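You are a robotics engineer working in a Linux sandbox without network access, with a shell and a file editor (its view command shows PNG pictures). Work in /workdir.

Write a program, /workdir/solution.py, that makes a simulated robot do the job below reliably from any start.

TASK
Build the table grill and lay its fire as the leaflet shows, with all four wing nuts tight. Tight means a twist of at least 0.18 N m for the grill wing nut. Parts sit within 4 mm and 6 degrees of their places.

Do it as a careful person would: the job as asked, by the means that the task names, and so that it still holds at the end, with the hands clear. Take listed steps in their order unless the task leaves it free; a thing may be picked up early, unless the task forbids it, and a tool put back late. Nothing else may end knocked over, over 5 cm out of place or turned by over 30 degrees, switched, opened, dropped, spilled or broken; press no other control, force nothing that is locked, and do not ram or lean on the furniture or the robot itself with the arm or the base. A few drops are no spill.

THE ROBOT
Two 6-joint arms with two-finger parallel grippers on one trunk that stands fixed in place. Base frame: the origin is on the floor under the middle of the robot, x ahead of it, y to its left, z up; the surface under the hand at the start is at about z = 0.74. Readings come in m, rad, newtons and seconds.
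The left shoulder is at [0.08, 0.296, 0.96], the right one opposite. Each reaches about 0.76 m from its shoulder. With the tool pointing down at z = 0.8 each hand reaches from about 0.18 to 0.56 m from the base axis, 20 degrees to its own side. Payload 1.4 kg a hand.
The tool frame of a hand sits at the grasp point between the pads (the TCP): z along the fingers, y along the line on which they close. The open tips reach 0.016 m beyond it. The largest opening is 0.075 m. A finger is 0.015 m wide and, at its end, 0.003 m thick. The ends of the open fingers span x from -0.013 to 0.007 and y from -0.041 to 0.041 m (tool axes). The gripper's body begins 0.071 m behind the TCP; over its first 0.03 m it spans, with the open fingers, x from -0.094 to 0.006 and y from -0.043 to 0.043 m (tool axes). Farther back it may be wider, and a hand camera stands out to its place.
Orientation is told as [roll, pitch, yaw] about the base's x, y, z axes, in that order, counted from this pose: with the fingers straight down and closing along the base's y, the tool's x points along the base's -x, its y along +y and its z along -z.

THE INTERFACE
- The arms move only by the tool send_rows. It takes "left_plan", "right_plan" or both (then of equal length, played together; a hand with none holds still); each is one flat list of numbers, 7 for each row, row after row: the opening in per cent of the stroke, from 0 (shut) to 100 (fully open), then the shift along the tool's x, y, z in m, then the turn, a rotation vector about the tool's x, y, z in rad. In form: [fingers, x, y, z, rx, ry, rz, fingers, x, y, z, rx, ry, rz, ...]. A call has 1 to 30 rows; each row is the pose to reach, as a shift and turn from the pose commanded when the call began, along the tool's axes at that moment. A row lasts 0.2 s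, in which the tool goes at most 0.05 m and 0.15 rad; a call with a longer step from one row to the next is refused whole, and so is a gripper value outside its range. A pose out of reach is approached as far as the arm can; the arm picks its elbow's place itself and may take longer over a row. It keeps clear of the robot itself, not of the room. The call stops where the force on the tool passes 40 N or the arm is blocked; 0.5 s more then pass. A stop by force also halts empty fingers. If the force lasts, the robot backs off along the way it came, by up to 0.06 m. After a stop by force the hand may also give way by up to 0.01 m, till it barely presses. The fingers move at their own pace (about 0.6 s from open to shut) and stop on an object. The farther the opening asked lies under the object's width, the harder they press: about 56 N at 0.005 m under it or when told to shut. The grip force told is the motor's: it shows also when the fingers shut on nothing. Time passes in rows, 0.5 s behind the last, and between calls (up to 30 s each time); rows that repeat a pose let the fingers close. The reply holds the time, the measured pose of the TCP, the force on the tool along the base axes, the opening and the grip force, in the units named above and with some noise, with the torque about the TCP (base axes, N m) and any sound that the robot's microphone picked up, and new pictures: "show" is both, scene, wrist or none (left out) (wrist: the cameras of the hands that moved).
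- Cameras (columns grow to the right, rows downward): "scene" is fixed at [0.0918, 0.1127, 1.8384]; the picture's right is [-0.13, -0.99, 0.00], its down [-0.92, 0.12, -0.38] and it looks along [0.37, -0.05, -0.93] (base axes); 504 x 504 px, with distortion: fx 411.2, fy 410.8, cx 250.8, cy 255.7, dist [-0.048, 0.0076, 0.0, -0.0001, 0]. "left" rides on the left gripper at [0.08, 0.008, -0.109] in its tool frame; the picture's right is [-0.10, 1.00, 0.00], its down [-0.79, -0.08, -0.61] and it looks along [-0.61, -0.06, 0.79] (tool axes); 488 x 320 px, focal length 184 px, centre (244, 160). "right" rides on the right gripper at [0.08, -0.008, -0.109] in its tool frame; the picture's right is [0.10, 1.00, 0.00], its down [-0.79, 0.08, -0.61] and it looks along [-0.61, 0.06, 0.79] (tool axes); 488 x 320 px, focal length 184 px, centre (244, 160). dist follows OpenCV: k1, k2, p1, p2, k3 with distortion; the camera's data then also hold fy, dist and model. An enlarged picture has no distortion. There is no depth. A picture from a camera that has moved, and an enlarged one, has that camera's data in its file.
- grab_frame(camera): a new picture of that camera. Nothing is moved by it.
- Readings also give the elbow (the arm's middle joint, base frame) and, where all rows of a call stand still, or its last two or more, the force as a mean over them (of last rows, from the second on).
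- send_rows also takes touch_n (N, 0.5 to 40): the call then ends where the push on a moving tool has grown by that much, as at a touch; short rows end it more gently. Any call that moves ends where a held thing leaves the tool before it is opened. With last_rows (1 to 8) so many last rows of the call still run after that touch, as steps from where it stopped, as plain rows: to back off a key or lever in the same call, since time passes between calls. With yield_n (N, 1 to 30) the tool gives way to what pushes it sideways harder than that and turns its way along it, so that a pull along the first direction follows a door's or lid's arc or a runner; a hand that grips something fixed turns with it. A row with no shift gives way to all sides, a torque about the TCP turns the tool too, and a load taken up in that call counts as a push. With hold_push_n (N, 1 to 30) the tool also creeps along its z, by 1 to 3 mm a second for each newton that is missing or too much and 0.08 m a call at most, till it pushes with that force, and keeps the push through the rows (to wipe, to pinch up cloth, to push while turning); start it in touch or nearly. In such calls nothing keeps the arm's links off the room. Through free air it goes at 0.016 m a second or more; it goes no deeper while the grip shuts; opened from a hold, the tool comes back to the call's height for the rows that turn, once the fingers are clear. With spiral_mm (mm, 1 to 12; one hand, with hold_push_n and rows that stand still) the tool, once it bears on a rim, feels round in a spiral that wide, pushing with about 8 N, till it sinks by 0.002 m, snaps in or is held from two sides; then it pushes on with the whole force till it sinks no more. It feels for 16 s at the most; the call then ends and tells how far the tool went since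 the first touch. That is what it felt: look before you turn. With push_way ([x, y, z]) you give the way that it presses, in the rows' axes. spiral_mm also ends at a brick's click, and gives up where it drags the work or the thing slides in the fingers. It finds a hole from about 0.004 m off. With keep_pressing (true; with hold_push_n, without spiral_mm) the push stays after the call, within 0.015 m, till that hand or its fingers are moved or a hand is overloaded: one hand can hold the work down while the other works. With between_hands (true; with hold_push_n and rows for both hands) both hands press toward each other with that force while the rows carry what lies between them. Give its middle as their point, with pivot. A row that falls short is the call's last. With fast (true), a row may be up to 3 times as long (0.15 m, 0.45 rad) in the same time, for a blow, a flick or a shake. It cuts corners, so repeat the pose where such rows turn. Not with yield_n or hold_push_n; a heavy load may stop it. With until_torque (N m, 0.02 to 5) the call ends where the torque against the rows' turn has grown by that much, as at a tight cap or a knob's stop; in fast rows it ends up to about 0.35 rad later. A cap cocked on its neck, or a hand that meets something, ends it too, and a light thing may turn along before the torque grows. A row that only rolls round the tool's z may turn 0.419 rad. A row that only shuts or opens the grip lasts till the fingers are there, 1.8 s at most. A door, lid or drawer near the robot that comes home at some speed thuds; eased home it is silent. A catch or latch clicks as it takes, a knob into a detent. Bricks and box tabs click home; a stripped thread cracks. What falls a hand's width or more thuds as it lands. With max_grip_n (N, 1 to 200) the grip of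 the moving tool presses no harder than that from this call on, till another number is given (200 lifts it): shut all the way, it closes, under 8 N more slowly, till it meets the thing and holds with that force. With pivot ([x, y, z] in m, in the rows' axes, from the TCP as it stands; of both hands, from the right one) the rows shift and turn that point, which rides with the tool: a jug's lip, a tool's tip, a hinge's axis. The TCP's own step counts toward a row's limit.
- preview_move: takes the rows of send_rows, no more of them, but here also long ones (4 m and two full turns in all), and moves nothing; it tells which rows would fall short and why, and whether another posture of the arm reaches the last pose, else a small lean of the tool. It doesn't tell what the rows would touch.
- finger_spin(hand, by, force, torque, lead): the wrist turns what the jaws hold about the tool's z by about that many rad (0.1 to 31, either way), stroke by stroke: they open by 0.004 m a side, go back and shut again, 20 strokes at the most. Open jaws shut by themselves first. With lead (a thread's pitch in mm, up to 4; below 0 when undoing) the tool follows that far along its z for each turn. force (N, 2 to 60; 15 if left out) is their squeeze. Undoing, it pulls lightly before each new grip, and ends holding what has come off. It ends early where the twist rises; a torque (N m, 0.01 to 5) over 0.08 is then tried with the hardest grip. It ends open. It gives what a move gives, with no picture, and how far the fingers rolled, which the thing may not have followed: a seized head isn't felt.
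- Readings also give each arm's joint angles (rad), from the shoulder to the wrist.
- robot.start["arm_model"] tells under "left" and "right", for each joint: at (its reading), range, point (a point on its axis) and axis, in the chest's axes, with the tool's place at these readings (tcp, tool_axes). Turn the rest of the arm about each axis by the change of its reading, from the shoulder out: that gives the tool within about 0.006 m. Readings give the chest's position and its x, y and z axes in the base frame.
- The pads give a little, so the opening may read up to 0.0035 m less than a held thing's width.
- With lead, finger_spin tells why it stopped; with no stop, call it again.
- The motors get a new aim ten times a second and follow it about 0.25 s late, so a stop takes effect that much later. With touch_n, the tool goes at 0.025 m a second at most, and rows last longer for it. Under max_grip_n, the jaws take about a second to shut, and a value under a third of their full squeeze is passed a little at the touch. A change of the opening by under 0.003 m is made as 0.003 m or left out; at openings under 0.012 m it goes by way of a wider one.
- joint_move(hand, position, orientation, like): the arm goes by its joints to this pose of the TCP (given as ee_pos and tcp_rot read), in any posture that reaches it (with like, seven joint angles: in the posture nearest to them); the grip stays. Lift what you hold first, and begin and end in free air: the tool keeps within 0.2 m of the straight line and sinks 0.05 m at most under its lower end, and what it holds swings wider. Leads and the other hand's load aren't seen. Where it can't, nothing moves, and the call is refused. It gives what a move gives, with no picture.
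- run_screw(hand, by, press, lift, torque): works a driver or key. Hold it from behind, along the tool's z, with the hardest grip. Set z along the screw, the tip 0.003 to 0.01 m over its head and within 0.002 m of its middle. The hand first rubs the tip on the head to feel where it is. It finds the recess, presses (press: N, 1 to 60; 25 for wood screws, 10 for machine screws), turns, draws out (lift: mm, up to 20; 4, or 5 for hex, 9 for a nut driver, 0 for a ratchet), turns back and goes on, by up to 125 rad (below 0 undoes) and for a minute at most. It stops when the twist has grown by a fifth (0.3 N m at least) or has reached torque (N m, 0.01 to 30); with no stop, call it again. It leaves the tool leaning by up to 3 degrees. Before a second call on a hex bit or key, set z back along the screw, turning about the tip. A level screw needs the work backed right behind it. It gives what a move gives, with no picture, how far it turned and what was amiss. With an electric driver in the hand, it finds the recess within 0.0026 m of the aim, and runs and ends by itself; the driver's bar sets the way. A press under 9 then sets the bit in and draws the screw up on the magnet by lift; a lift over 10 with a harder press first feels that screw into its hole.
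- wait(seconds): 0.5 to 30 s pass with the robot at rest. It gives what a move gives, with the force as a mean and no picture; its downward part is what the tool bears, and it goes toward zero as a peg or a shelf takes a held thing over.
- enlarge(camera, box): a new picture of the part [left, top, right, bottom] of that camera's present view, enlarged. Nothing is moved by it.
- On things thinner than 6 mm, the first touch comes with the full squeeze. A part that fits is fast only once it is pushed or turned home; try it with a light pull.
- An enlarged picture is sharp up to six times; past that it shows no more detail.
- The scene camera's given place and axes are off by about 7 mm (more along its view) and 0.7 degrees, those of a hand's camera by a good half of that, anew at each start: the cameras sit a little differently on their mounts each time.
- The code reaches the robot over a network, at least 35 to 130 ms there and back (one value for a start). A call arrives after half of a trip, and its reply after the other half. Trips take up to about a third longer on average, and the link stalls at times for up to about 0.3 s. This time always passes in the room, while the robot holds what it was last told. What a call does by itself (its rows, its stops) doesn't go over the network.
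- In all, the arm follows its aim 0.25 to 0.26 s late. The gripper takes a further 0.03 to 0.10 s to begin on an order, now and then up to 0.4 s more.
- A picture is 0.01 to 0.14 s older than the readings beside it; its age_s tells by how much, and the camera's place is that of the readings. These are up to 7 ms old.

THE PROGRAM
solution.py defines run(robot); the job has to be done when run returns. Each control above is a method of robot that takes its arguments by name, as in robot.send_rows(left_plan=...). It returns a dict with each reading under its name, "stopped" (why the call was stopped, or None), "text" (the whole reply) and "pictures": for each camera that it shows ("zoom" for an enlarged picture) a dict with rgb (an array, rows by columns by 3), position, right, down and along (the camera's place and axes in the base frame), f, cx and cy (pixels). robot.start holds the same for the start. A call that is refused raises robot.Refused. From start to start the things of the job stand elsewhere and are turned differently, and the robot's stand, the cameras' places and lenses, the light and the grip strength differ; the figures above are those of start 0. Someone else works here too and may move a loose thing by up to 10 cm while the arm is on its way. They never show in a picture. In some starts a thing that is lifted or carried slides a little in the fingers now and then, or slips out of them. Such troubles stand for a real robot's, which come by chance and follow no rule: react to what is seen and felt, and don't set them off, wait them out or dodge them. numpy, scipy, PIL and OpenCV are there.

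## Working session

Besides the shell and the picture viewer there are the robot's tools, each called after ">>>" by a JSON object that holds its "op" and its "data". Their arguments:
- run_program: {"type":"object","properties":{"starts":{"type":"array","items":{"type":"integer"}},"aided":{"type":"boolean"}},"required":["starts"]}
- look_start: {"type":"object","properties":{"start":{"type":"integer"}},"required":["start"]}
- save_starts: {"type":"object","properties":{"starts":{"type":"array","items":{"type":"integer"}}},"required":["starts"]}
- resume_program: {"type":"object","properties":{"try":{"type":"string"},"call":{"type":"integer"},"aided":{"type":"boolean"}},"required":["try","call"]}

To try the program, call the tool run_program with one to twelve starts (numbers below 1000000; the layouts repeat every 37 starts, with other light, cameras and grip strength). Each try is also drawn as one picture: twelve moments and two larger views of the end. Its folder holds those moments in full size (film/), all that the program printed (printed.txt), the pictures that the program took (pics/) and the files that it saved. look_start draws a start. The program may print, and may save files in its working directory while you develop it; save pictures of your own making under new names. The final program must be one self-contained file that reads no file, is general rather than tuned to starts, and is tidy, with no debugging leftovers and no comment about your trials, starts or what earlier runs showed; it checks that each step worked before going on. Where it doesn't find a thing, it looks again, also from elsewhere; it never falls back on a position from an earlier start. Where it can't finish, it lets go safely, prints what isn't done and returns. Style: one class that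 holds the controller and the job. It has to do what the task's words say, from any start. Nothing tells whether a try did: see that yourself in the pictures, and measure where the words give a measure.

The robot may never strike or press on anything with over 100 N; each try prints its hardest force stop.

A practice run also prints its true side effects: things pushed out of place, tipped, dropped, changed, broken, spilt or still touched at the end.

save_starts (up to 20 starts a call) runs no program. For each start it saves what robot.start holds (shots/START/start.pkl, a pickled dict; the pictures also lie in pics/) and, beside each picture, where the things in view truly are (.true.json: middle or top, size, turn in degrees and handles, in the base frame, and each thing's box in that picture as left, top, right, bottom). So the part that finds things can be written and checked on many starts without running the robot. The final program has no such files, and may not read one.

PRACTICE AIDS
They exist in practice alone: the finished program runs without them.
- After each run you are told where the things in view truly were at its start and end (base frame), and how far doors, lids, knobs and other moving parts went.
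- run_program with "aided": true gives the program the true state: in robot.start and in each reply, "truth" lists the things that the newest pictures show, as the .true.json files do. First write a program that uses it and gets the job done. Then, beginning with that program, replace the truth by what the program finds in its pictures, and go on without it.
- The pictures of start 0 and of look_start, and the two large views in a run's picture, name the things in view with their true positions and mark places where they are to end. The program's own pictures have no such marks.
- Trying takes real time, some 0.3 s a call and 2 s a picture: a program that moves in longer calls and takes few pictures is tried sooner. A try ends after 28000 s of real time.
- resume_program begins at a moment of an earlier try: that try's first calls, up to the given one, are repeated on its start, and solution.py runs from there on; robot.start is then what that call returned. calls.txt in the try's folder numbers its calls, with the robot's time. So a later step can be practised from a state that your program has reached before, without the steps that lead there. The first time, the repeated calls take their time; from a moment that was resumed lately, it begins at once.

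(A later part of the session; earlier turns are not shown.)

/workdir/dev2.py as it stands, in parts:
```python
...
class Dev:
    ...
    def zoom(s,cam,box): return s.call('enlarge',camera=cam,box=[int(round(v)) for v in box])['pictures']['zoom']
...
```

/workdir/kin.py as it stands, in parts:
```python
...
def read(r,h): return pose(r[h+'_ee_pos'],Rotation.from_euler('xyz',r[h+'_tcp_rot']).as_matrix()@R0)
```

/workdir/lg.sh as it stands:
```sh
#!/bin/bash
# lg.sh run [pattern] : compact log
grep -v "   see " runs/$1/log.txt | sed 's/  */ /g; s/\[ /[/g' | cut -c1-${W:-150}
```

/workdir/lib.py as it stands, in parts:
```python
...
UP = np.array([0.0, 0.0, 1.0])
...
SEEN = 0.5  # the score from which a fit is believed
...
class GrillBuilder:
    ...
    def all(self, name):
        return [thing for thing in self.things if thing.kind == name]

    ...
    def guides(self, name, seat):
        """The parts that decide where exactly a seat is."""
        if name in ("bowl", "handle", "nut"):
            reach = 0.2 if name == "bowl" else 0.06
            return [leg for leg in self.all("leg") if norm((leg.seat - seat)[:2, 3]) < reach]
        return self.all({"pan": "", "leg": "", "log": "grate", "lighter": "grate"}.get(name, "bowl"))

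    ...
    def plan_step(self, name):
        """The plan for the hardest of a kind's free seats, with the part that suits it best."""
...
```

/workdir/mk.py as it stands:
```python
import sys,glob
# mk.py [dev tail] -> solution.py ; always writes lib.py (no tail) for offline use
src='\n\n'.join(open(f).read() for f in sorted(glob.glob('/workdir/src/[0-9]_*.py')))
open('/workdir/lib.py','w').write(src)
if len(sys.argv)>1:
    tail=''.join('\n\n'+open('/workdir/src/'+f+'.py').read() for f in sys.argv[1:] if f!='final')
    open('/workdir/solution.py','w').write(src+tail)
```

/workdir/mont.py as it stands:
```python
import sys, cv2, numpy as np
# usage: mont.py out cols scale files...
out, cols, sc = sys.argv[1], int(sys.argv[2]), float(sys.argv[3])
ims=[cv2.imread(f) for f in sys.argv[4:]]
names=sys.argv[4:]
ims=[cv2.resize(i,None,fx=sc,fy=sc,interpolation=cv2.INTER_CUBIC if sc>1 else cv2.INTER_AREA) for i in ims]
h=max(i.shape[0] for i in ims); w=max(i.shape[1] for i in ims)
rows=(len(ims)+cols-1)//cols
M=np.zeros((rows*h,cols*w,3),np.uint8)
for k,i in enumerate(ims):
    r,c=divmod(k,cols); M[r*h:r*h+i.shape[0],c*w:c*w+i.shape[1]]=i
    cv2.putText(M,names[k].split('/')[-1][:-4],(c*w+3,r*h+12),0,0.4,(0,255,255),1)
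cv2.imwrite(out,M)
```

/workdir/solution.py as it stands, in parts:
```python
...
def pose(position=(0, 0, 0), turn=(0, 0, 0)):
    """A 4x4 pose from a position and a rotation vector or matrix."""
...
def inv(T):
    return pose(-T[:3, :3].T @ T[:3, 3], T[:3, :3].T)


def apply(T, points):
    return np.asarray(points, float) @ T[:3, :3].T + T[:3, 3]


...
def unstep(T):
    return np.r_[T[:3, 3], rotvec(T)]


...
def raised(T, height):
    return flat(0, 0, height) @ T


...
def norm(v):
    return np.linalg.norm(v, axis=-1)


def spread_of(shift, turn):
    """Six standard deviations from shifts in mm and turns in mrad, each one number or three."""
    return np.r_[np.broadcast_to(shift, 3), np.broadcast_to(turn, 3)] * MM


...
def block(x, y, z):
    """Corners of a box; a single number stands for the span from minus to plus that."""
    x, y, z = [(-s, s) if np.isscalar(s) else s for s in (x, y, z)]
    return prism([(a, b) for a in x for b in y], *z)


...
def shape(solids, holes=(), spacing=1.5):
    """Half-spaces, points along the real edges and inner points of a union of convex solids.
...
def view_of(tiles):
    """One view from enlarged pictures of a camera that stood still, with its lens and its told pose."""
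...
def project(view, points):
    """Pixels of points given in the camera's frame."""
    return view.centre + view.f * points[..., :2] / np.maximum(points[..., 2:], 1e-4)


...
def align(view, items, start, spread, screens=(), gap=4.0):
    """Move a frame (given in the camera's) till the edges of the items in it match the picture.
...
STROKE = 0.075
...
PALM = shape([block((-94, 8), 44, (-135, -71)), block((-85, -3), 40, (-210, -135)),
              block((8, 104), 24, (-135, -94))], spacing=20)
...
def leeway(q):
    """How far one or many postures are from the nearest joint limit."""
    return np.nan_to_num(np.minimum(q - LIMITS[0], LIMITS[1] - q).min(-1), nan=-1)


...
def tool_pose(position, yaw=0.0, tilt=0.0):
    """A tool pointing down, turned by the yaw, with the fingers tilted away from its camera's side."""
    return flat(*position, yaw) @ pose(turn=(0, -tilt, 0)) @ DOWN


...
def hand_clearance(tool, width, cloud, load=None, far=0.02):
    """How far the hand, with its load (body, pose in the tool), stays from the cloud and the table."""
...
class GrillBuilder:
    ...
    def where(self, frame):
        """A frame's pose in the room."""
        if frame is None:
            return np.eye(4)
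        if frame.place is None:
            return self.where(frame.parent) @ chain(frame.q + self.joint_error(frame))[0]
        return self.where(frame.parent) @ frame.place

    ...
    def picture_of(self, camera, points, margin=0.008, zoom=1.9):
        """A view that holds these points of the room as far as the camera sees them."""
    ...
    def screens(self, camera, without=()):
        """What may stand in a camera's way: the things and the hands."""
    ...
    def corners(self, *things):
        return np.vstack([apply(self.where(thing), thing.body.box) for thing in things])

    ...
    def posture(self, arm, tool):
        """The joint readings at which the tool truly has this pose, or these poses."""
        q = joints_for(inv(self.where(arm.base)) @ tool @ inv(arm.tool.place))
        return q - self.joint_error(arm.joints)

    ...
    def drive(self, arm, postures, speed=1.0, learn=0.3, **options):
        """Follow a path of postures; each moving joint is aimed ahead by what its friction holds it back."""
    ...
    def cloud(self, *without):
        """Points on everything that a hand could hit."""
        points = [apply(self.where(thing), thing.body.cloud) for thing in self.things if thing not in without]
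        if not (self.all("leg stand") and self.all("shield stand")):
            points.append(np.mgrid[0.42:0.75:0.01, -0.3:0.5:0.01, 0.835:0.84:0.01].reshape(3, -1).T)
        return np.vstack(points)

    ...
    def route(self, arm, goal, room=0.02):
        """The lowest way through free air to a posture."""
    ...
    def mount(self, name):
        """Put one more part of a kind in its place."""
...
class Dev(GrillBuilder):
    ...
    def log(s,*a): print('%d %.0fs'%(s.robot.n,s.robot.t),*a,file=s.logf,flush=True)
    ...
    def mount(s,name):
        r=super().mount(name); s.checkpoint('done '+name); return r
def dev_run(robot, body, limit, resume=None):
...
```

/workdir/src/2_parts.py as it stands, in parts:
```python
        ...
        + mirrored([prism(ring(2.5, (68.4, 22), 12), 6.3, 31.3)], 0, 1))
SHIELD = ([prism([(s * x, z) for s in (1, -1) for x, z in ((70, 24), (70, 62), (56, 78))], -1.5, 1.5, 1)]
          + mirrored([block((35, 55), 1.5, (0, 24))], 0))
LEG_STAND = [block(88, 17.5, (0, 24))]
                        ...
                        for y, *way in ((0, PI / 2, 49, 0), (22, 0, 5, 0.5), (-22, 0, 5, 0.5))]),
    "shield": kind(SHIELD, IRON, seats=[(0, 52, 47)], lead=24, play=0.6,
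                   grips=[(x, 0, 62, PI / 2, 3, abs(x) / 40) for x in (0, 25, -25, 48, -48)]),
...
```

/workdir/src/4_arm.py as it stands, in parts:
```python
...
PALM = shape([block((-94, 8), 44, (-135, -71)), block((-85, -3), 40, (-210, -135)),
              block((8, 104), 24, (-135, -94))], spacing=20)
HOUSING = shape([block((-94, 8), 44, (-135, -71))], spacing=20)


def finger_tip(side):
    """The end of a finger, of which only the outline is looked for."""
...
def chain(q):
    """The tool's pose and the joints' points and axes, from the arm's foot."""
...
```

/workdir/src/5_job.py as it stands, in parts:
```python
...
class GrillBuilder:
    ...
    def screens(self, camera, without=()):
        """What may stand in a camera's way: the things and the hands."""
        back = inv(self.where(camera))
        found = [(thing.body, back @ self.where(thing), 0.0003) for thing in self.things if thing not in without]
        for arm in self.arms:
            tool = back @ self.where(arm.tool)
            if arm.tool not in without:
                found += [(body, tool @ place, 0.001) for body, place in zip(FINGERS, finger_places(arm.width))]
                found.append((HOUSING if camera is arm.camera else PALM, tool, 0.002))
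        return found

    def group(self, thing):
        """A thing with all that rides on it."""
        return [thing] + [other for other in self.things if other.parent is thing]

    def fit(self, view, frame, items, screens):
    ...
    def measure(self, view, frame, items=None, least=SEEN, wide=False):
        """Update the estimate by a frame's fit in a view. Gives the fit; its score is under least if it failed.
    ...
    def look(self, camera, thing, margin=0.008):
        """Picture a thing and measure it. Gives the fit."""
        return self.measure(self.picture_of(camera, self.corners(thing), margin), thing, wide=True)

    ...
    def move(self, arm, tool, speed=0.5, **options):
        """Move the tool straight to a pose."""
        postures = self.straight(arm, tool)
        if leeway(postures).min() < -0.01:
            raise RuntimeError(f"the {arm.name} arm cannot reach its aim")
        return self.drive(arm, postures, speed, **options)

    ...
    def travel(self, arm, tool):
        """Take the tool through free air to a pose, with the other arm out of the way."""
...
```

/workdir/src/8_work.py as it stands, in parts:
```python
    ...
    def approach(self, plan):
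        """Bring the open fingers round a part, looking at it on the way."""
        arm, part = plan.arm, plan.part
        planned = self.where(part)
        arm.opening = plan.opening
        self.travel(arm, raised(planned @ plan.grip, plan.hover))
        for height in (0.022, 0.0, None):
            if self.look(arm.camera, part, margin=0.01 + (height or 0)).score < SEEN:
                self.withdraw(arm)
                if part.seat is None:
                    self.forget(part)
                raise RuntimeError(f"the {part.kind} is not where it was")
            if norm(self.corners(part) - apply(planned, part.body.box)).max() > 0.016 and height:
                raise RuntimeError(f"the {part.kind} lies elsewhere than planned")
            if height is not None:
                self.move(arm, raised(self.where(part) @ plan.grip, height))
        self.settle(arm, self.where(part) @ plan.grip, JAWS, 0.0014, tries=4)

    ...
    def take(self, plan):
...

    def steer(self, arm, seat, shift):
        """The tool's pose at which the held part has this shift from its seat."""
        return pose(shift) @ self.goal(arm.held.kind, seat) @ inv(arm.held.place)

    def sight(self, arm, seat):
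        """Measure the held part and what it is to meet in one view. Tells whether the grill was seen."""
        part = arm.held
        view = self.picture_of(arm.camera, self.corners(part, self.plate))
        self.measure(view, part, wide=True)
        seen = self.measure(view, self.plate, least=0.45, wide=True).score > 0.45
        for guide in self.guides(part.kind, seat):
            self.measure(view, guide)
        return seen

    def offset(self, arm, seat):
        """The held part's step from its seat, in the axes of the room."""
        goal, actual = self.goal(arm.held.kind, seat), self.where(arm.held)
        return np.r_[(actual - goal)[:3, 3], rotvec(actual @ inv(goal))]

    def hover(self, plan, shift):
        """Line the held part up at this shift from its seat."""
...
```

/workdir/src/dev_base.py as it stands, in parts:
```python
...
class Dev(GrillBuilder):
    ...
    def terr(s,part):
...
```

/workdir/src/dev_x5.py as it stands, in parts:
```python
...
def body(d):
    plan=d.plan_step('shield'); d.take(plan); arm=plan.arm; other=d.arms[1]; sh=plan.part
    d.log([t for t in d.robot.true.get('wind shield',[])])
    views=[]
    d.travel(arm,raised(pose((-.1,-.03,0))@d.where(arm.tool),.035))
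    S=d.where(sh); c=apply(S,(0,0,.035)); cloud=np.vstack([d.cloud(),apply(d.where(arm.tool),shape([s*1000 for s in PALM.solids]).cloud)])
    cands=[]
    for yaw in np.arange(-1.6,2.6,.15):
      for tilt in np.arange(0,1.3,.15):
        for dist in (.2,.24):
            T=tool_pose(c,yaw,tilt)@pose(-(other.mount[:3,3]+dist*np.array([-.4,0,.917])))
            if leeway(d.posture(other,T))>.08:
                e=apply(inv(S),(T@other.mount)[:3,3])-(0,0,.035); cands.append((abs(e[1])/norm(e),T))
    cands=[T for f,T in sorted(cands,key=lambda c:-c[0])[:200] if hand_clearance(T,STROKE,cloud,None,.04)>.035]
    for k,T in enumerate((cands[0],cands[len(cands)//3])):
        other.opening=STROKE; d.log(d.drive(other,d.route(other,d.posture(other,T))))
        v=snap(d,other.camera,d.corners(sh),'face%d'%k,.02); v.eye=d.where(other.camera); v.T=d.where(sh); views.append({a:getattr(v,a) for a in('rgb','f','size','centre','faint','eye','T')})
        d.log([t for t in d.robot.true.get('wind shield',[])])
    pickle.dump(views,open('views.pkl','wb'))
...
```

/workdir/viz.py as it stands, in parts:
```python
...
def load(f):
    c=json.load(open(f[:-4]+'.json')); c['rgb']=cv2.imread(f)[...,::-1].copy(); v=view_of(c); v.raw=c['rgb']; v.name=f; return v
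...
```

```bash
cd /workdir; sed -i 's/pose((-.1,-.03,0))@d.where(arm.tool),.035)/pose((-.1,0,0))@d.where(arm.tool),.035)/' src/dev_x5.py; python3 mk.py dev_base dev_show dev_x5; cat > t24.py <<'E'
import os,sys; os.makedirs('/tmp/x',exist_ok=True); os.chdir('/tmp/x'); sys.path.insert(0,'/workdir')
from solution import *
np.set_printoptions(precision=2)
class R: start={}; Refused=Exception
d=Dev(R,'/workdir/runs/031_start1/ck/859.pkl'); arm=d.arms[0]
print(arm.joints.q,d.posture(arm,raised(pose((-.1,0,0))@d.where(arm.tool),.035)),d.posture(arm,raised(pose((-.1,0.03,0))@d.where(arm.tool),.035)))
E
python3 t24.py
```

```text
[-0.34  1.   -0.65 -0.44 -0.23  1.97] [-0.42  0.55 -0.01 -0.65 -0.22  2.05] [-0.35  0.51  0.05 -0.66 -0.23  1.98]
```

```bash
cd /workdir; sed -i 's/pose((-.1,0,0))@d.where(arm.tool),.035)/pose((-.1,0.02,0))@d.where(arm.tool),.035)/' src/dev_x5.py; python3 mk.py dev_base dev_show dev_x5
```

```text
(no output)
```

>>> {"op": "resume_program", "data": {"try": "028_start1", "call": 845, "aided": true}}

```text
start 1: the program ran to its end; ended at 691 s after 15 calls; force stops 0; side effects: tb shield is still touched; picture: runs/032_start1/film.png
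truly, at the start (base frame, m): grill foot plate middle [0.4, 0.121, 0.752], turned -93.0 degrees; ash pan middle [0.297, 0.546, 0.748], turned -108.0 degrees; grill leg middle [0.535, 0.281, 0.789], turned -90.0 degrees; grill leg middle [0.535, 0.237, 0.789], turned -90.0 degrees; grill leg middle [0.535, 0.193, 0.789], turned -90.0 degrees; grill leg middle [0.535, 0.149, 0.789], turned -90.0 degrees; fire bowl middle [0.529, 0.493, 0.762], turned 64.0 degrees; grill handle middle [0.273, 0.197, 0.747], turned -15.0 degrees; grill handle middle [0.237, 0.009, 0.747], turned -13.0 degrees; charcoal grate middle [0.524, -0.173, 0.747], turned 168.0 degrees; charcoal log middle [0.21, -0.299, 0.754], turned 27.0 degrees; charcoal log middle [0.293, -0.278, 0.754], turned 97.0 degrees; charcoal log middle [0.61, -0.303, 0.754], turned -61.0 degrees; wood-wool firelighter middle [0.267, -0.126, 0.755], turned -56.0 degrees; wood-wool firelighter middle [0.291, -0.003, 0.755], turned -77.0 degrees; cooking rack middle [0.356, -0.12, 0.759], turned -98.0 degrees
truly, at the end (base frame, m): grill foot plate middle [0.4, 0.121, 0.752], turned -93.0 degrees; ash pan middle [0.4, 0.121, 0.754], turned 87.0 degrees; grill leg middle [0.449, 0.018, 0.791], turned -93.0 degrees; grill leg middle [0.351, 0.224, 0.791], turned -3.0 degrees; grill leg middle [0.46, 0.218, 0.791], turned -3.0 degrees; grill leg middle [0.34, 0.024, 0.791], turned 177.0 degrees; fire bowl middle [0.4, 0.12, 0.788], turned -93.0 degrees; grill handle middle [0.406, 0.22, 0.818], turned -93.0 degrees; grill handle middle [0.395, 0.02, 0.818], turned 87.0 degrees; charcoal grate middle [0.399, 0.12, 0.776], turned 87.0 degrees; charcoal log middle [0.4, 0.175, 0.788], turned 87.0 degrees; charcoal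 log middle [0.399, 0.12, 0.788], turned 87.0 degrees; charcoal log middle [0.397, 0.068, 0.788], turned 87.0 degrees; wood-wool firelighter middle [0.396, 0.149, 0.789], turned -36.0 degrees; wood-wool firelighter middle [0.398, 0.094, 0.789], turned -27.0 degrees; cooking rack middle [0.401, 0.12, 0.825], turned -93.0 degrees
T in enumerate((cands[0],cands[len(cands)//3])):
                          ~~~~~^^^
IndexError: list index out of range
```

```bash
cd /workdir/runs/032_start1; python3 ../../mont.py ../../v/a.jpg 2 1.0 face0.png face1.png; sed 's/  */ /g' log.txt | grep -v see | cut -c1-250 | tail -6
```

```text
 File "solution.py", line 1764, in body
 for k,T in enumerate((cands[0],cands[len(cands)//3])):
 ~~~~~^^^
IndexError: list index out of range

860 691s == CHECKPOINT end real 29 cpu 2[ WARN:0@0.008] global loadsave.cpp:275 findDecoder imread_('face0.png'): can't open/read file: check file path/integrity
[ WARN:0@0.008] global loadsave.cpp:275 findDecoder imread_('face1.png'): can't open/read file: check file path/integrity
Traceback (most recent call last):
  File "/workdir/runs/032_start1/../../mont.py", line 6, in <module>
    ims=[cv2.resize(i,None,fx=sc,fy=sc,interpolation=cv2.INTER_CUBIC if sc>1 else cv2.INTER_AREA) for i in ims]
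         ~~~~~~~~~~^^^^^^^^^^^^^^^^^^^^^^^^^^^^^^^^^^^^^^^^^^^^^^^^^^^^^^^^^^^^^^^^^^^^^^^^^^^^^^
cv2.error: OpenCV(4.12.0) /io/opencv/modules/imgproc/src/resize.cpp:4208: error: (-215:Assertion failed) !ssize.empty() in function 'resize'
```

View /workdir/v/a.jpg

```text
The path /workdir/v/a.jpg does not exist. Please provide a valid path.
```

```bash
cd /workdir; cat > src/dev_x5.py <<'E'
def snap(d,cam,pts,name,margin=.01,zoom=3):
    v=d.picture_of(cam,np.array(pts),margin,zoom=zoom); cv2.imwrite(name+'.png',(255*(np.clip(v.rgb,0,255)/255.)**.7).astype(np.uint8)[...,::-1]); return v
def choose(d):
    arm,other=d.arms; sh=arm.held
    S=d.where(sh); c=apply(S,(0,0,.035)); cloud=np.vstack([d.cloud(),apply(d.where(arm.tool),shape([s*1000 for s in PALM.solids]).cloud)])
    cands=[]
    for yaw in np.arange(-1.6,2.6,.15):
      for tilt in np.arange(-.3,1.3,.15):
        for dist in (.2,.24,.28):
          for side in (-.7,0,.7):
            w=np.array([-.4,side,.917])
            T=tool_pose(c,yaw,tilt)@pose(-(other.mount[:3,3]+dist*w/norm(w)))
            if leeway(d.posture(other,T))>.08:
                e=apply(inv(S),(T@other.mount)[:3,3])-(0,0,.035); cands.append((abs(e[1])/norm(e),T))
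    return list(islice(((f,T) for f,T in sorted(cands,key=lambda c:-c[0]) if hand_clearance(T,STROKE,cloud,None,.04)>.03),30))
def body(d):
    arm,other=d.arms; sh=arm.held; views=[]; cands=choose(d)
    for k,(f,T) in enumerate((cands[0],cands[-1])):
        other.opening=STROKE; d.log(d.drive(other,d.route(other,d.posture(other,T))))
        v=snap(d,other.camera,d.corners(sh),'face%d'%k,.03); v.eye=d.where(other.camera); v.T=d.where(sh); views.append({a:getattr(v,a) for a in('rgb','f','size','centre','faint','eye','T')})
        d.log([t for t in d.robot.true.get('wind shield',[])])
    pickle.dump(views,open('views.pkl','wb'))
def run(robot): dev_run(robot,body,900,resume='/workdir/runs/032_start1/ck/860.pkl')
E
python3 mk.py dev_base dev_show dev_x5; cat > t24.py <<'E'
import os,sys; os.makedirs('/tmp/x',exist_ok=True); os.chdir('/tmp/x'); sys.path.insert(0,'/workdir')
from solution import *
np.set_printoptions(precision=2)
class R: start={}; Refused=Exception
d=Dev(R,'/workdir/runs/032_start1/ck/860.pkl'); c=choose(d); o=d.arms[1]
for f,T in (c[0],c[-1]): print(f,T[:3,3],len(d.route(o,d.posture(o,T))))
E
python3 t24.py
```

```text
0.9618111993396697 [0.34 0.07 0.91] 62
0.795470484756775 [0.31 0.08 0.89] 58
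```

>>> {"op": "resume_program", "data": {"try": "032_start1", "call": 860, "aided": true}}

```text
start 1: the program ran to its end; ended at 703 s after 10 calls; force stops 0; side effects: tb shield is still touched; picture: runs/033_start1/film.png
truly, at the start (base frame, m): grill foot plate middle [0.4, 0.121, 0.752], turned -93.0 degrees; ash pan middle [0.297, 0.546, 0.748], turned -108.0 degrees; grill leg middle [0.535, 0.281, 0.789], turned -90.0 degrees; grill leg middle [0.535, 0.237, 0.789], turned -90.0 degrees; grill leg middle [0.535, 0.193, 0.789], turned -90.0 degrees; grill leg middle [0.535, 0.149, 0.789], turned -90.0 degrees; fire bowl middle [0.529, 0.493, 0.762], turned 64.0 degrees; grill handle middle [0.273, 0.197, 0.747], turned -15.0 degrees; grill handle middle [0.237, 0.009, 0.747], turned -13.0 degrees; charcoal grate middle [0.524, -0.173, 0.747], turned 168.0 degrees; charcoal log middle [0.21, -0.299, 0.754], turned 27.0 degrees; charcoal log middle [0.293, -0.278, 0.754], turned 97.0 degrees; charcoal log middle [0.61, -0.303, 0.754], turned -61.0 degrees; wood-wool firelighter middle [0.267, -0.126, 0.755], turned -56.0 degrees; wood-wool firelighter middle [0.291, -0.003, 0.755], turned -77.0 degrees; cooking rack middle [0.356, -0.12, 0.759], turned -98.0 degrees
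truly, at the end (base frame, m): grill foot plate middle [0.4, 0.121, 0.752], turned -93.0 degrees; ash pan middle [0.4, 0.121, 0.754], turned 87.0 degrees; grill leg middle [0.449, 0.019, 0.791], turned -93.0 degrees; grill leg middle [0.351, 0.224, 0.791], turned -3.0 degrees; grill leg middle [0.46, 0.218, 0.791], turned -3.0 degrees; grill leg middle [0.339, 0.024, 0.791], turned 177.0 degrees; fire bowl middle [0.4, 0.122, 0.789], turned -93.0 degrees; grill handle middle [0.406, 0.221, 0.818], turned -93.0 degrees; grill handle middle [0.393, 0.021, 0.818], turned 89.0 degrees; charcoal grate middle [0.399, 0.121, 0.777], turned 87.0 degrees; charcoal log middle [0.4, 0.176, 0.788], turned 87.0 degrees; charcoal log middle [0.398, 0.121, 0.788], turned 87.0 degrees; charcoal log middle [0.396, 0.069, 0.788], turned 87.0 degrees; wood-wool firelighter middle [0.396, 0.15, 0.789], turned -36.0 degrees; wood-wool firelighter middle [0.398, 0.095, 0.789], turned -27.0 degrees; cooking rack middle [0.4, 0.123, 0.825], turned -93.0 degrees
```

```bash
cd /workdir/runs/033_start1; python3 ../../mont.py ../../v/a.jpg 2 1.0 face0.png face1.png 2>&1 | tail -1; sed 's/  */ /g' log.txt | grep -v see | cut -c1-250 | tail -6
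```

```text
861 698s None
865 698s []
866 703s None
870 703s []
870 703s == CHECKPOINT end real 72 cpu 3
```

View /workdir/v/a.jpg

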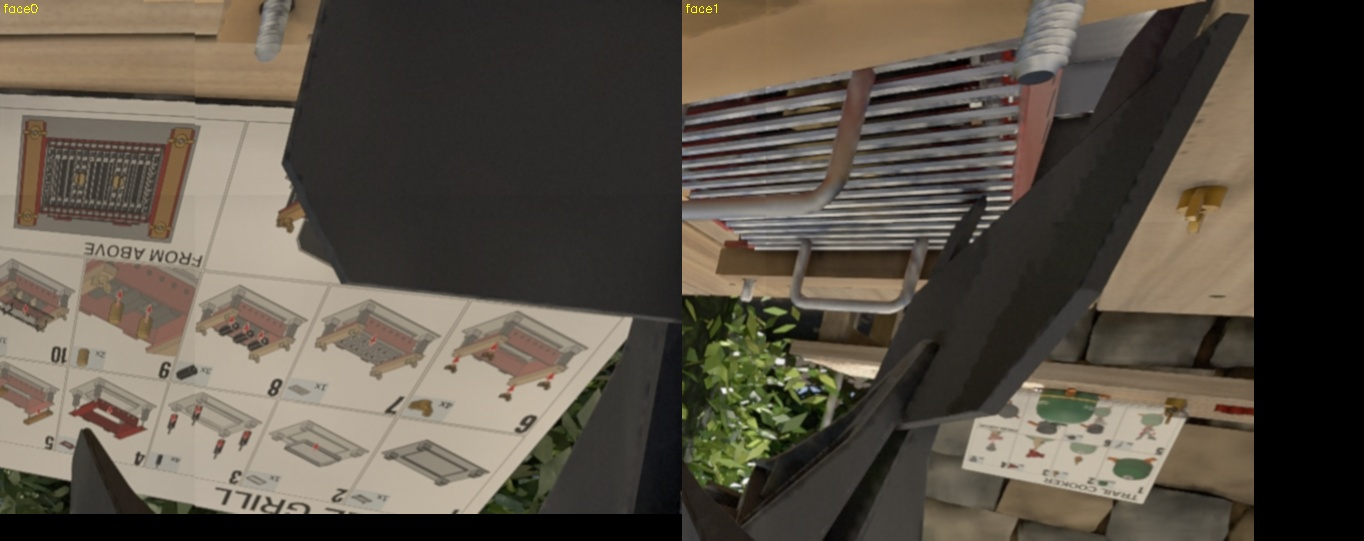

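```bash
cd /workdir; cut -c1-330 runs/033_start1/calls.log; python3 - <<'E'
import pickle,numpy as np
np.set_printoptions(precision=3,suppress=True)
for v in pickle.load(open('runs/033_start1/views.pkl','rb')): print(v['eye'][:3,3],v['eye'][:3,2],v['T'][:3,3],v['f'])
E
cat >> t24.py <<'E'
for f,T in (c[0],c[-1]): print((T@o.mount)[:3,3],d.posture(o,T))
d=Dev(R,'/workdir/runs/033_start1/ck/870.pkl'); print(d.arms[1].joints.q,d.arms[1].aim,d.where(d.arms[1].tool)[:3,3])
E
python3 t24.py
```

```text
861 698.2 send_rows {'right_plan': 26} None [12.3, -24.6, 8.4] [2.12, 1.04, -0.47] 0.0731 0.2 ["right joints allow a turn about the tool's z of: [1.047, -2.967]"]
866 703.2 send_rows {'right_plan': 19} None [22.8, -13.3, 4.3] [1.14, 2.45, 0.2] 0.0731 0.1 ["right joints allow a turn about the tool's z of: [2.269, -1.92]"]
[0.277 0.009 0.928] [ 0.958 -0.231  0.169] [0.406 0.087 0.818] 549.0
[ 0.323 -0.079  0.887] [0.637 0.743 0.206] [0.351 0.104 0.809] 549.0
0.9618111993396697 [0.34 0.07 0.91] 62
0.795470484756775 [0.31 0.08 0.89] 58
[0.21 0.05 0.92] [ 1.12  0.41  0.17 -1.15 -0.74 -0.87]
[ 0.28 -0.05  0.88] [ 0.9   0.23  0.72 -2.01  0.31  0.16]
[ 0.76  0.23  0.69 -2.1   0.01  0.05] [ 0.91  0.25  0.73 -2.03  0.31  0.16] [0.41 0.02 0.91]
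```

```bash
cd /workdir; python3 - <<'E'
s=open('src/2_parts.py').read()
s=s.replace("((70, 24), (70, 62), (56, 78))","((70, 20), (70, 62), (56, 78))").replace("block((35, 55), 1.5, (0, 24))","block((35, 55), 1.5, (0, 20))")
s=s.replace("seats=[(0, 52, 47)], lead=24","seats=[(0, 52, 51)], lead=20")
open('src/2_parts.py','w').write(s)
E
python3 mk.py dev_base dev_show dev_x5; cat > t24.py <<'E'
import os,sys; os.makedirs('/tmp/x',exist_ok=True); os.chdir('/tmp/x'); sys.path.insert(0,'/workdir')
from solution import *
import glob
class R: start={}; Refused=Exception
def load(f):
    j=json.load(open(f)); j['rgb']=cv2.imread(f[:-5]+'.png')[...,::-1].copy(); return j
d=Dev(R,'/workdir/runs/029_start1/ck/869.pkl'); sh=d.arms[0].held
f=sorted(glob.glob('/workdir/runs/029_start1/pics/*zoom.json'))[-1]
v=view_of([load(f)]); T=inv(d.where(d.scene))@d.where(sh)
scr=d.screens(d.scene,[sh])
fit=align(v,[(sh.body,np.eye(4))],T,np.diag(spread_of(3,20)),scr,gap=3); print(fit.score,unstep(inv(T)@fit.T)*1000)
u=project(v,apply(fit.T,[(.045,0,.03)]))[0].astype(int)
im=cv2.resize((255*(v.rgb/255)**.55).astype(np.uint8)[u[1]-70:u[1]+70,u[0]-120:u[0]+120,::-1],None,fx=6,fy=6,interpolation=cv2.INTER_CUBIC)
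for p in project(v,apply(fit.T,fit.points)): cv2.circle(im,tuple(((p-u+(120,70)+.5)*6).astype(int).tolist()),2,(0,255,0),-1)
cv2.imwrite('/workdir/v/a.jpg',im)
E
python3 t24.py
```

```text
0.7811795959194016 [ 0.6  1.1  0.1 16.8 -8.6 -1.8]
```

View /workdir/v/a.jpg

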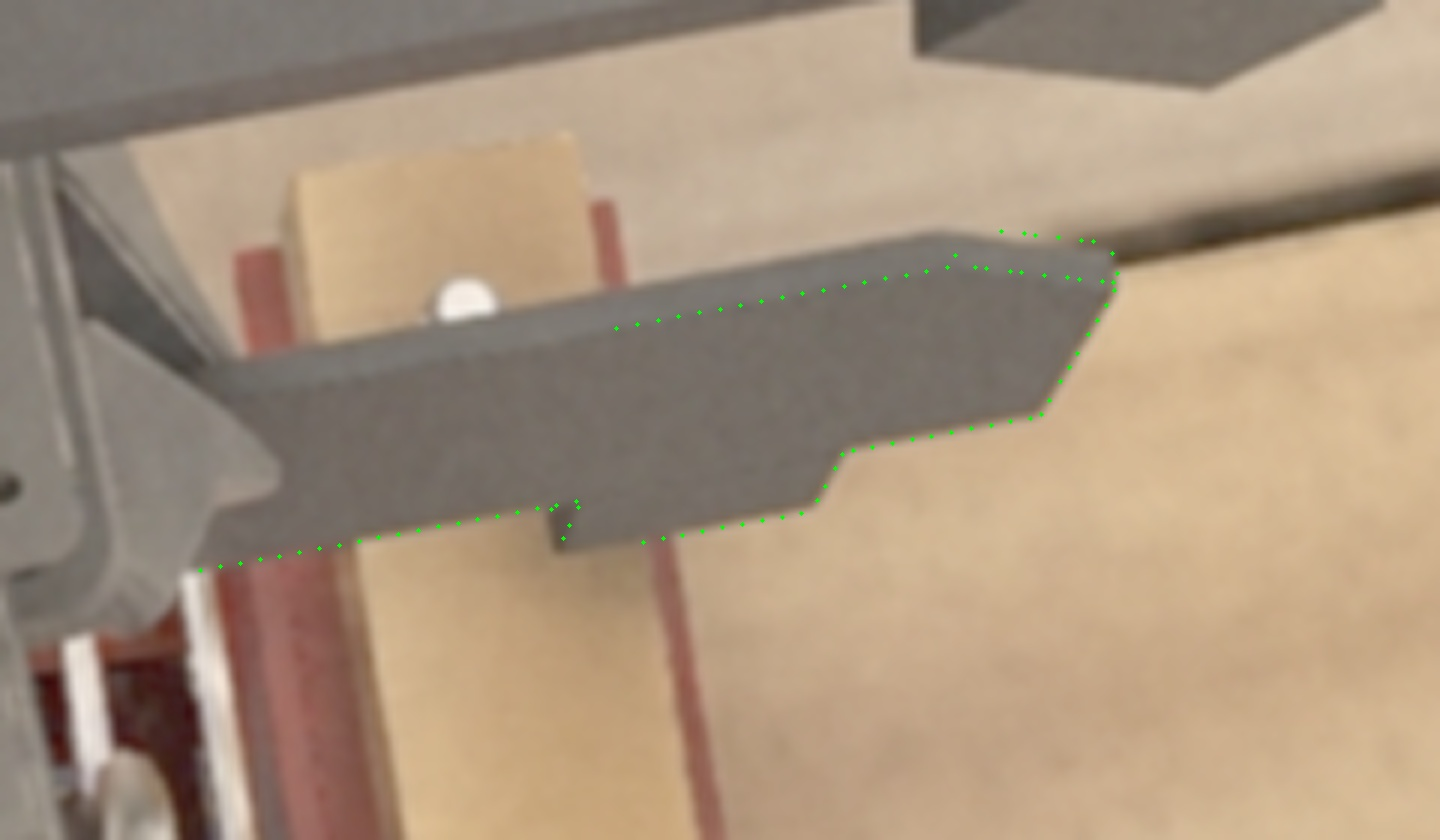

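```bash
cd /workdir; python3 - <<'E'
s=open('src/2_parts.py').read()
s=s.replace("(56, 78))","(55, 78))")
open('src/2_parts.py','w').write(s)
s=open('src/4_arm.py').read()
s=s.replace("""spacing=20)


def finger_tip""","""spacing=20)
LIMB = shape([block((-50, 310), 42, 50)], spacing=50)


def finger_tip""")
open('src/4_arm.py','w').write(s)
s=open('src/5_job.py').read()
s=s.replace("""                found.append((HOUSING if camera is arm.camera else PALM, tool, 0.002))
""","""                found.append((HOUSING if camera is arm.camera else PALM, tool, 0.002))
            if camera is self.scene and not arm.parked:
                _, points, axes = chain(arm.joints.q)
                for start, end in zip(points[1:3], points[2:4]):
                    along = (end - start) / norm(end - start)
                    found.append((LIMB, back @ arm.foot @ pose(start, np.c_[along, axes[1], np.cross(along, axes[1])]), 0))
""")
open('src/5_job.py','w').write(s)
s=open('src/8_work.py').read()
s=s.replace('''    def steer(self, arm, seat, shift):
        """The tool's pose at which the held part has this shift from its seat."""
        return pose(shift) @ self.goal(arm.held.kind, seat) @ inv(arm.held.place)
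''','''    def steer(self, arm, seat, shift):
        """The tool's pose at which the held part has this shift, or shift and turn, from its seat (room axes)."""
        goal = self.goal(arm.held.kind, seat)
        turn = pose(turn=shift[3:]) if len(shift) > 3 else np.eye(4)
        return pose(goal[:3, 3] + shift[:3], (turn @ goal)[:3, :3]) @ inv(arm.held.place)
''')
s=s.replace('''        for guide in self.guides(part.kind, seat):
            self.measure(view, guide)
        return seen
''','''        for guide in self.guides(part.kind, seat):
            self.measure(view, guide)
        if part.kind == "shield":  # which its own hand's camera sees only on edge
            view = self.picture_of(self.scene, self.corners(part, *self.all("bowl")), zoom=4.5)
            for thing in (self.plate, *self.all("bowl"), part):
                self.measure(view, thing, least=0.45)
        return seen
''')
s=s.replace('''        for height in (0.022, 0.0, None):
            if self.look(arm.camera, part, margin=0.01 + (height or 0)).score < SEEN:
''','''        for height in (0.022, 0.0, None):
            view = self.picture_of(arm.camera, self.corners(part, part.parent or part), 0.01 + (height or 0))
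            if part.parent:
                self.measure(view, part.parent, least=0.45, wide=True)
            if self.measure(view, part, wide=True).score < SEEN:
''')
open('src/8_work.py','w').write(s)
E
cat > src/dev_x5.py <<'E'
def body(d):
    plan=d.plan_step('shield'); d.take(plan); arm=plan.arm
    d.travel(arm,d.steer(arm,plan.seat,UP*.04)); d.sight(arm,plan.seat)
    inward=(d.where(d.all('bowl')[0])-d.goal('shield',plan.seat))[:3,3]*(1,1,0); inward/=norm(inward); ax=np.cross(UP,inward)
    for k in range(27):
        a=(0,.1,.2)[k//3%3]
        sh=lambda i,z:np.r_[inward*i+UP*z,ax*a]
        out=-.0008 if a else 0
        d.hover(plan,sh(out,.0265))
        d.move(arm,d.steer(arm,plan.seat,sh(out,.013)),.1,learn=0)
        if a:
            o0=d.offset(arm,plan.seat)
            d.move(arm,d.steer(arm,plan.seat,sh(.004,.013)),.05,learn=0)
        d.sight(arm,plan.seat); o=d.offset(arm,plan.seat)
        f=lambda o:np.array([o[:3]@ax,o[:3]@inward,o[2],o[3:]@ax,o[3:]@inward,o[5]])*1000
        d.log('TRY',a,f(o0)[:3] if a else '',f(o),'IN' if o[2]<.018 else '',d.reply[arm.name+'_contact_force'],d.terr(plan.part))
        if a: d.move(arm,d.steer(arm,plan.seat,sh(0,.017)),.1,learn=0)
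def run(robot): dev_run(robot,body,1500,resume='/workdir/runs/028_start1/ck/845.pkl')
E
python3 mk.py dev_base dev_show dev_x5; python3 t21.py | tail -1
```

```text
[  2.5 -13.9  16.9] [0.2 0.4 0.3 3.9 2.3 4.2]
```

>>> {"op": "resume_program", "data": {"try": "028_start1", "call": 845, "aided": true}}

```text
start 1: the program ran to its end; ended at 1010 s after 472 calls; force stops 0; side effects: tb shield is still touched; picture: runs/034_start1/film.png
truly, at the start (base frame, m): grill foot plate middle [0.4, 0.121, 0.752], turned -93.0 degrees; ash pan middle [0.297, 0.546, 0.748], turned -108.0 degrees; grill leg middle [0.535, 0.281, 0.789], turned -90.0 degrees; grill leg middle [0.535, 0.237, 0.789], turned -90.0 degrees; grill leg middle [0.535, 0.193, 0.789], turned -90.0 degrees; grill leg middle [0.535, 0.149, 0.789], turned -90.0 degrees; fire bowl middle [0.529, 0.493, 0.762], turned 64.0 degrees; grill handle middle [0.273, 0.197, 0.747], turned -15.0 degrees; grill handle middle [0.237, 0.009, 0.747], turned -13.0 degrees; charcoal grate middle [0.524, -0.173, 0.747], turned 168.0 degrees; charcoal log middle [0.21, -0.299, 0.754], turned 27.0 degrees; charcoal log middle [0.293, -0.278, 0.754], turned 97.0 degrees; charcoal log middle [0.61, -0.303, 0.754], turned -61.0 degrees; wood-wool firelighter middle [0.267, -0.126, 0.755], turned -56.0 degrees; wood-wool firelighter middle [0.291, -0.003, 0.755], turned -77.0 degrees; cooking rack middle [0.356, -0.12, 0.759], turned -98.0 degrees
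truly, at the end (base frame, m): grill foot plate middle [0.4, 0.121, 0.752], turned -93.0 degrees; ash pan middle [0.4, 0.121, 0.754], turned 87.0 degrees; grill leg middle [0.449, 0.019, 0.791], turned -93.0 degrees; grill leg middle [0.35, 0.224, 0.791], turned -3.0 degrees; grill leg middle [0.46, 0.218, 0.791], turned -3.0 degrees; grill leg middle [0.34, 0.024, 0.791], turned 177.0 degrees; fire bowl middle [0.4, 0.12, 0.788], turned -93.0 degrees; grill handle middle [0.406, 0.22, 0.818], turned -93.0 degrees; grill handle middle [0.394, 0.021, 0.818], turned 87.0 degrees; charcoal grate middle [0.399, 0.12, 0.776], turned 87.0 degrees; charcoal log middle [0.4, 0.175, 0.788], turned 87.0 degrees; charcoal log middle [0.399, 0.12, 0.788], turned 87.0 degrees; charcoal log middle [0.397, 0.068, 0.788], turned 87.0 degrees; wood-wool firelighter middle [0.396, 0.149, 0.789], turned -36.0 degrees; wood-wool firelighter middle [0.398, 0.094, 0.789], turned -27.0 degrees; cooking rack middle [0.399, 0.121, 0.825], turned -93.0 degrees
```

```bash
cd /workdir; ./lg.sh 034_start1 | tail -32
```

```text
845 0s PLAN shield 13 left cost 1.3 seat [-0. -52.] pad [0. 0. 62.] tilt -15 yaws 90 87 23 23
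859 689s held [0.3 0. -0.6 0.5 -5.2 1.3] w2.5
880 702s TRY 0 [-1.2 -0.5 15.3 8.3 0.6 1.3] IN [0.6, 0.6, 1.4] 
897 714s TRY 0 [-1.8 -0.6 15.9 5.4 -2.7 1.1] IN [0.6, 0.5, 1.2] 
914 725s TRY 0 [-1.5 -0.5 16.1 3.1 -1.5 -0.7] IN [-0.5, -1.5, 1.5] 
932 738s TRY 0.1 [-0.1 -0.1 14.2] [-0.8 0.4 15.7 107.2 -0.8 -1.8] IN [5.9, 0.3, -0.7] 
950 750s TRY 0.1 [-0.3 -0.3 15.4] [-0.9 0.6 16.5 110.4 -0.3 0.5] IN [4.8, -0.6, -1.6] 
969 764s TRY 0.1 [0.6 -0.2 14.6] [-1.2 0.2 15.8 109.3 -3.3 0.5] IN [5.3, -0.7, -1.6] 
988 779s TRY 0.2 [-0.4 -0.7 15.2] [-1.1 0.1 16.2 212.8 -2.4 1.2] IN [6.0, -1.0, -1.1] 
1007 792s TRY 0.2 [-0.2 -0.4 15.8] [-0.8 0.4 16.7 211.3 -1.4 -1.6] IN [6.5, -1.5, -0.1] 
1025 805s TRY 0.2 [0.1 -0.6 14.2] [-1.2 0.3 16.5 215.3 -4.2 -1. ] IN [7.9, -1.0, -1.7] 
1042 818s TRY 0 [-0.1 -1.6 16.6 7.3 -0.3 0.1] IN [-0.5, -0.5, 2.4] 
1054 825s TRY 0 [-0. -0.2 14.6 2. -0.1 0.4] IN [-0.4, 0.7, 1.0] 
1068 833s TRY 0 [-0.3 -0.5 14. 2.5 -1.6 -0.9] IN [3.7, -0.4, 1.2] 
1084 844s TRY 0.1 [0.7 -0.2 15. ] [-0.3 -0.1 15. 112.9 1.7 -1.8] IN [4.8, -0.3, -0.7] 
1100 855s TRY 0.1 [0.9 -0.3 14. ] [-0. -0.1 15.3 110.9 3.4 -0.6] IN [2.2, -0.6, -1.2] 
1115 866s TRY 0.1 [0.9 -0.2 14. ] [0.1 -0.3 15.8 117.9 5.9 2.6] IN [6.8, -1.8, -3.3] 
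1134 880s TRY 0.2 [0.9 -1.3 14.5] [-0.4 -0.7 15.1 214.2 2.7 0.5] IN [5.4, -1.3, -1.2] 
1151 892s TRY 0.2 [0.5 -0.9 14. ] [0.2 -0.4 15.5 215.9 2.3 -2.1] IN [6.2, 0.2, -1.9] 
1168 904s TRY 0.2 [0.5 -0.9 14.5] [-0.6 0.3 16.5 214. -0.3 -1.7] IN [3.8, -1.6, -1.6] 
1181 913s TRY 0 [-0.3 -0.8 13.8 4.5 -0.5 -0.9] IN [-0.6, -0.8, 1.2] 
1198 924s TRY 0 [-0.8 -0.9 14.8 5.3 -3.3 1.4] IN [1.8, -1.2, 1.6] 
1215 935s TRY 0 [0. -0.5 14.9 5.4 3.7 -3.2] IN [0.2, -0.6, 2.0] 
1232 947s TRY 0.1 [0.2 -1.3 14.7] [-0.2 0.1 15.7 112. 2.1 -1.6] IN [6.7, -0.4, -1.1] 
1242 955s TRY 0.1 [0.5 0.1 14. ] [-0. -0.3 15.4 114.9 3.4 1.4] IN [6.3, -0.8, -1.7] 
1260 967s TRY 0.1 [0.8 -0.1 14.6] [-0.1 -0.2 14.6 113.6 1.9 -3.2] IN [5.0, -1.1, -1.2] 
1279 981s TRY 0.2 [0.5 -1.4 13.3] [0.3 0.3 16.3 216.1 2.8 -5.4] IN [5.5, -0.6, -0.3] 
1298 995s TRY 0.2 [0.4 -0.8 14.1] [-0.5 -0.1 15.9 212.2 0.5 -1.8] IN [4.3, -1.3, -1.5] 
1316 1008s TRY 0.2 [1. -1.1 14. ] [-0.5 -0.4 15.7 209.5 0.2 -0.4] IN [6.0, -1.7, -0.9] 
1317 1010s == CHECKPOINT end real 1021 cpu 79
```

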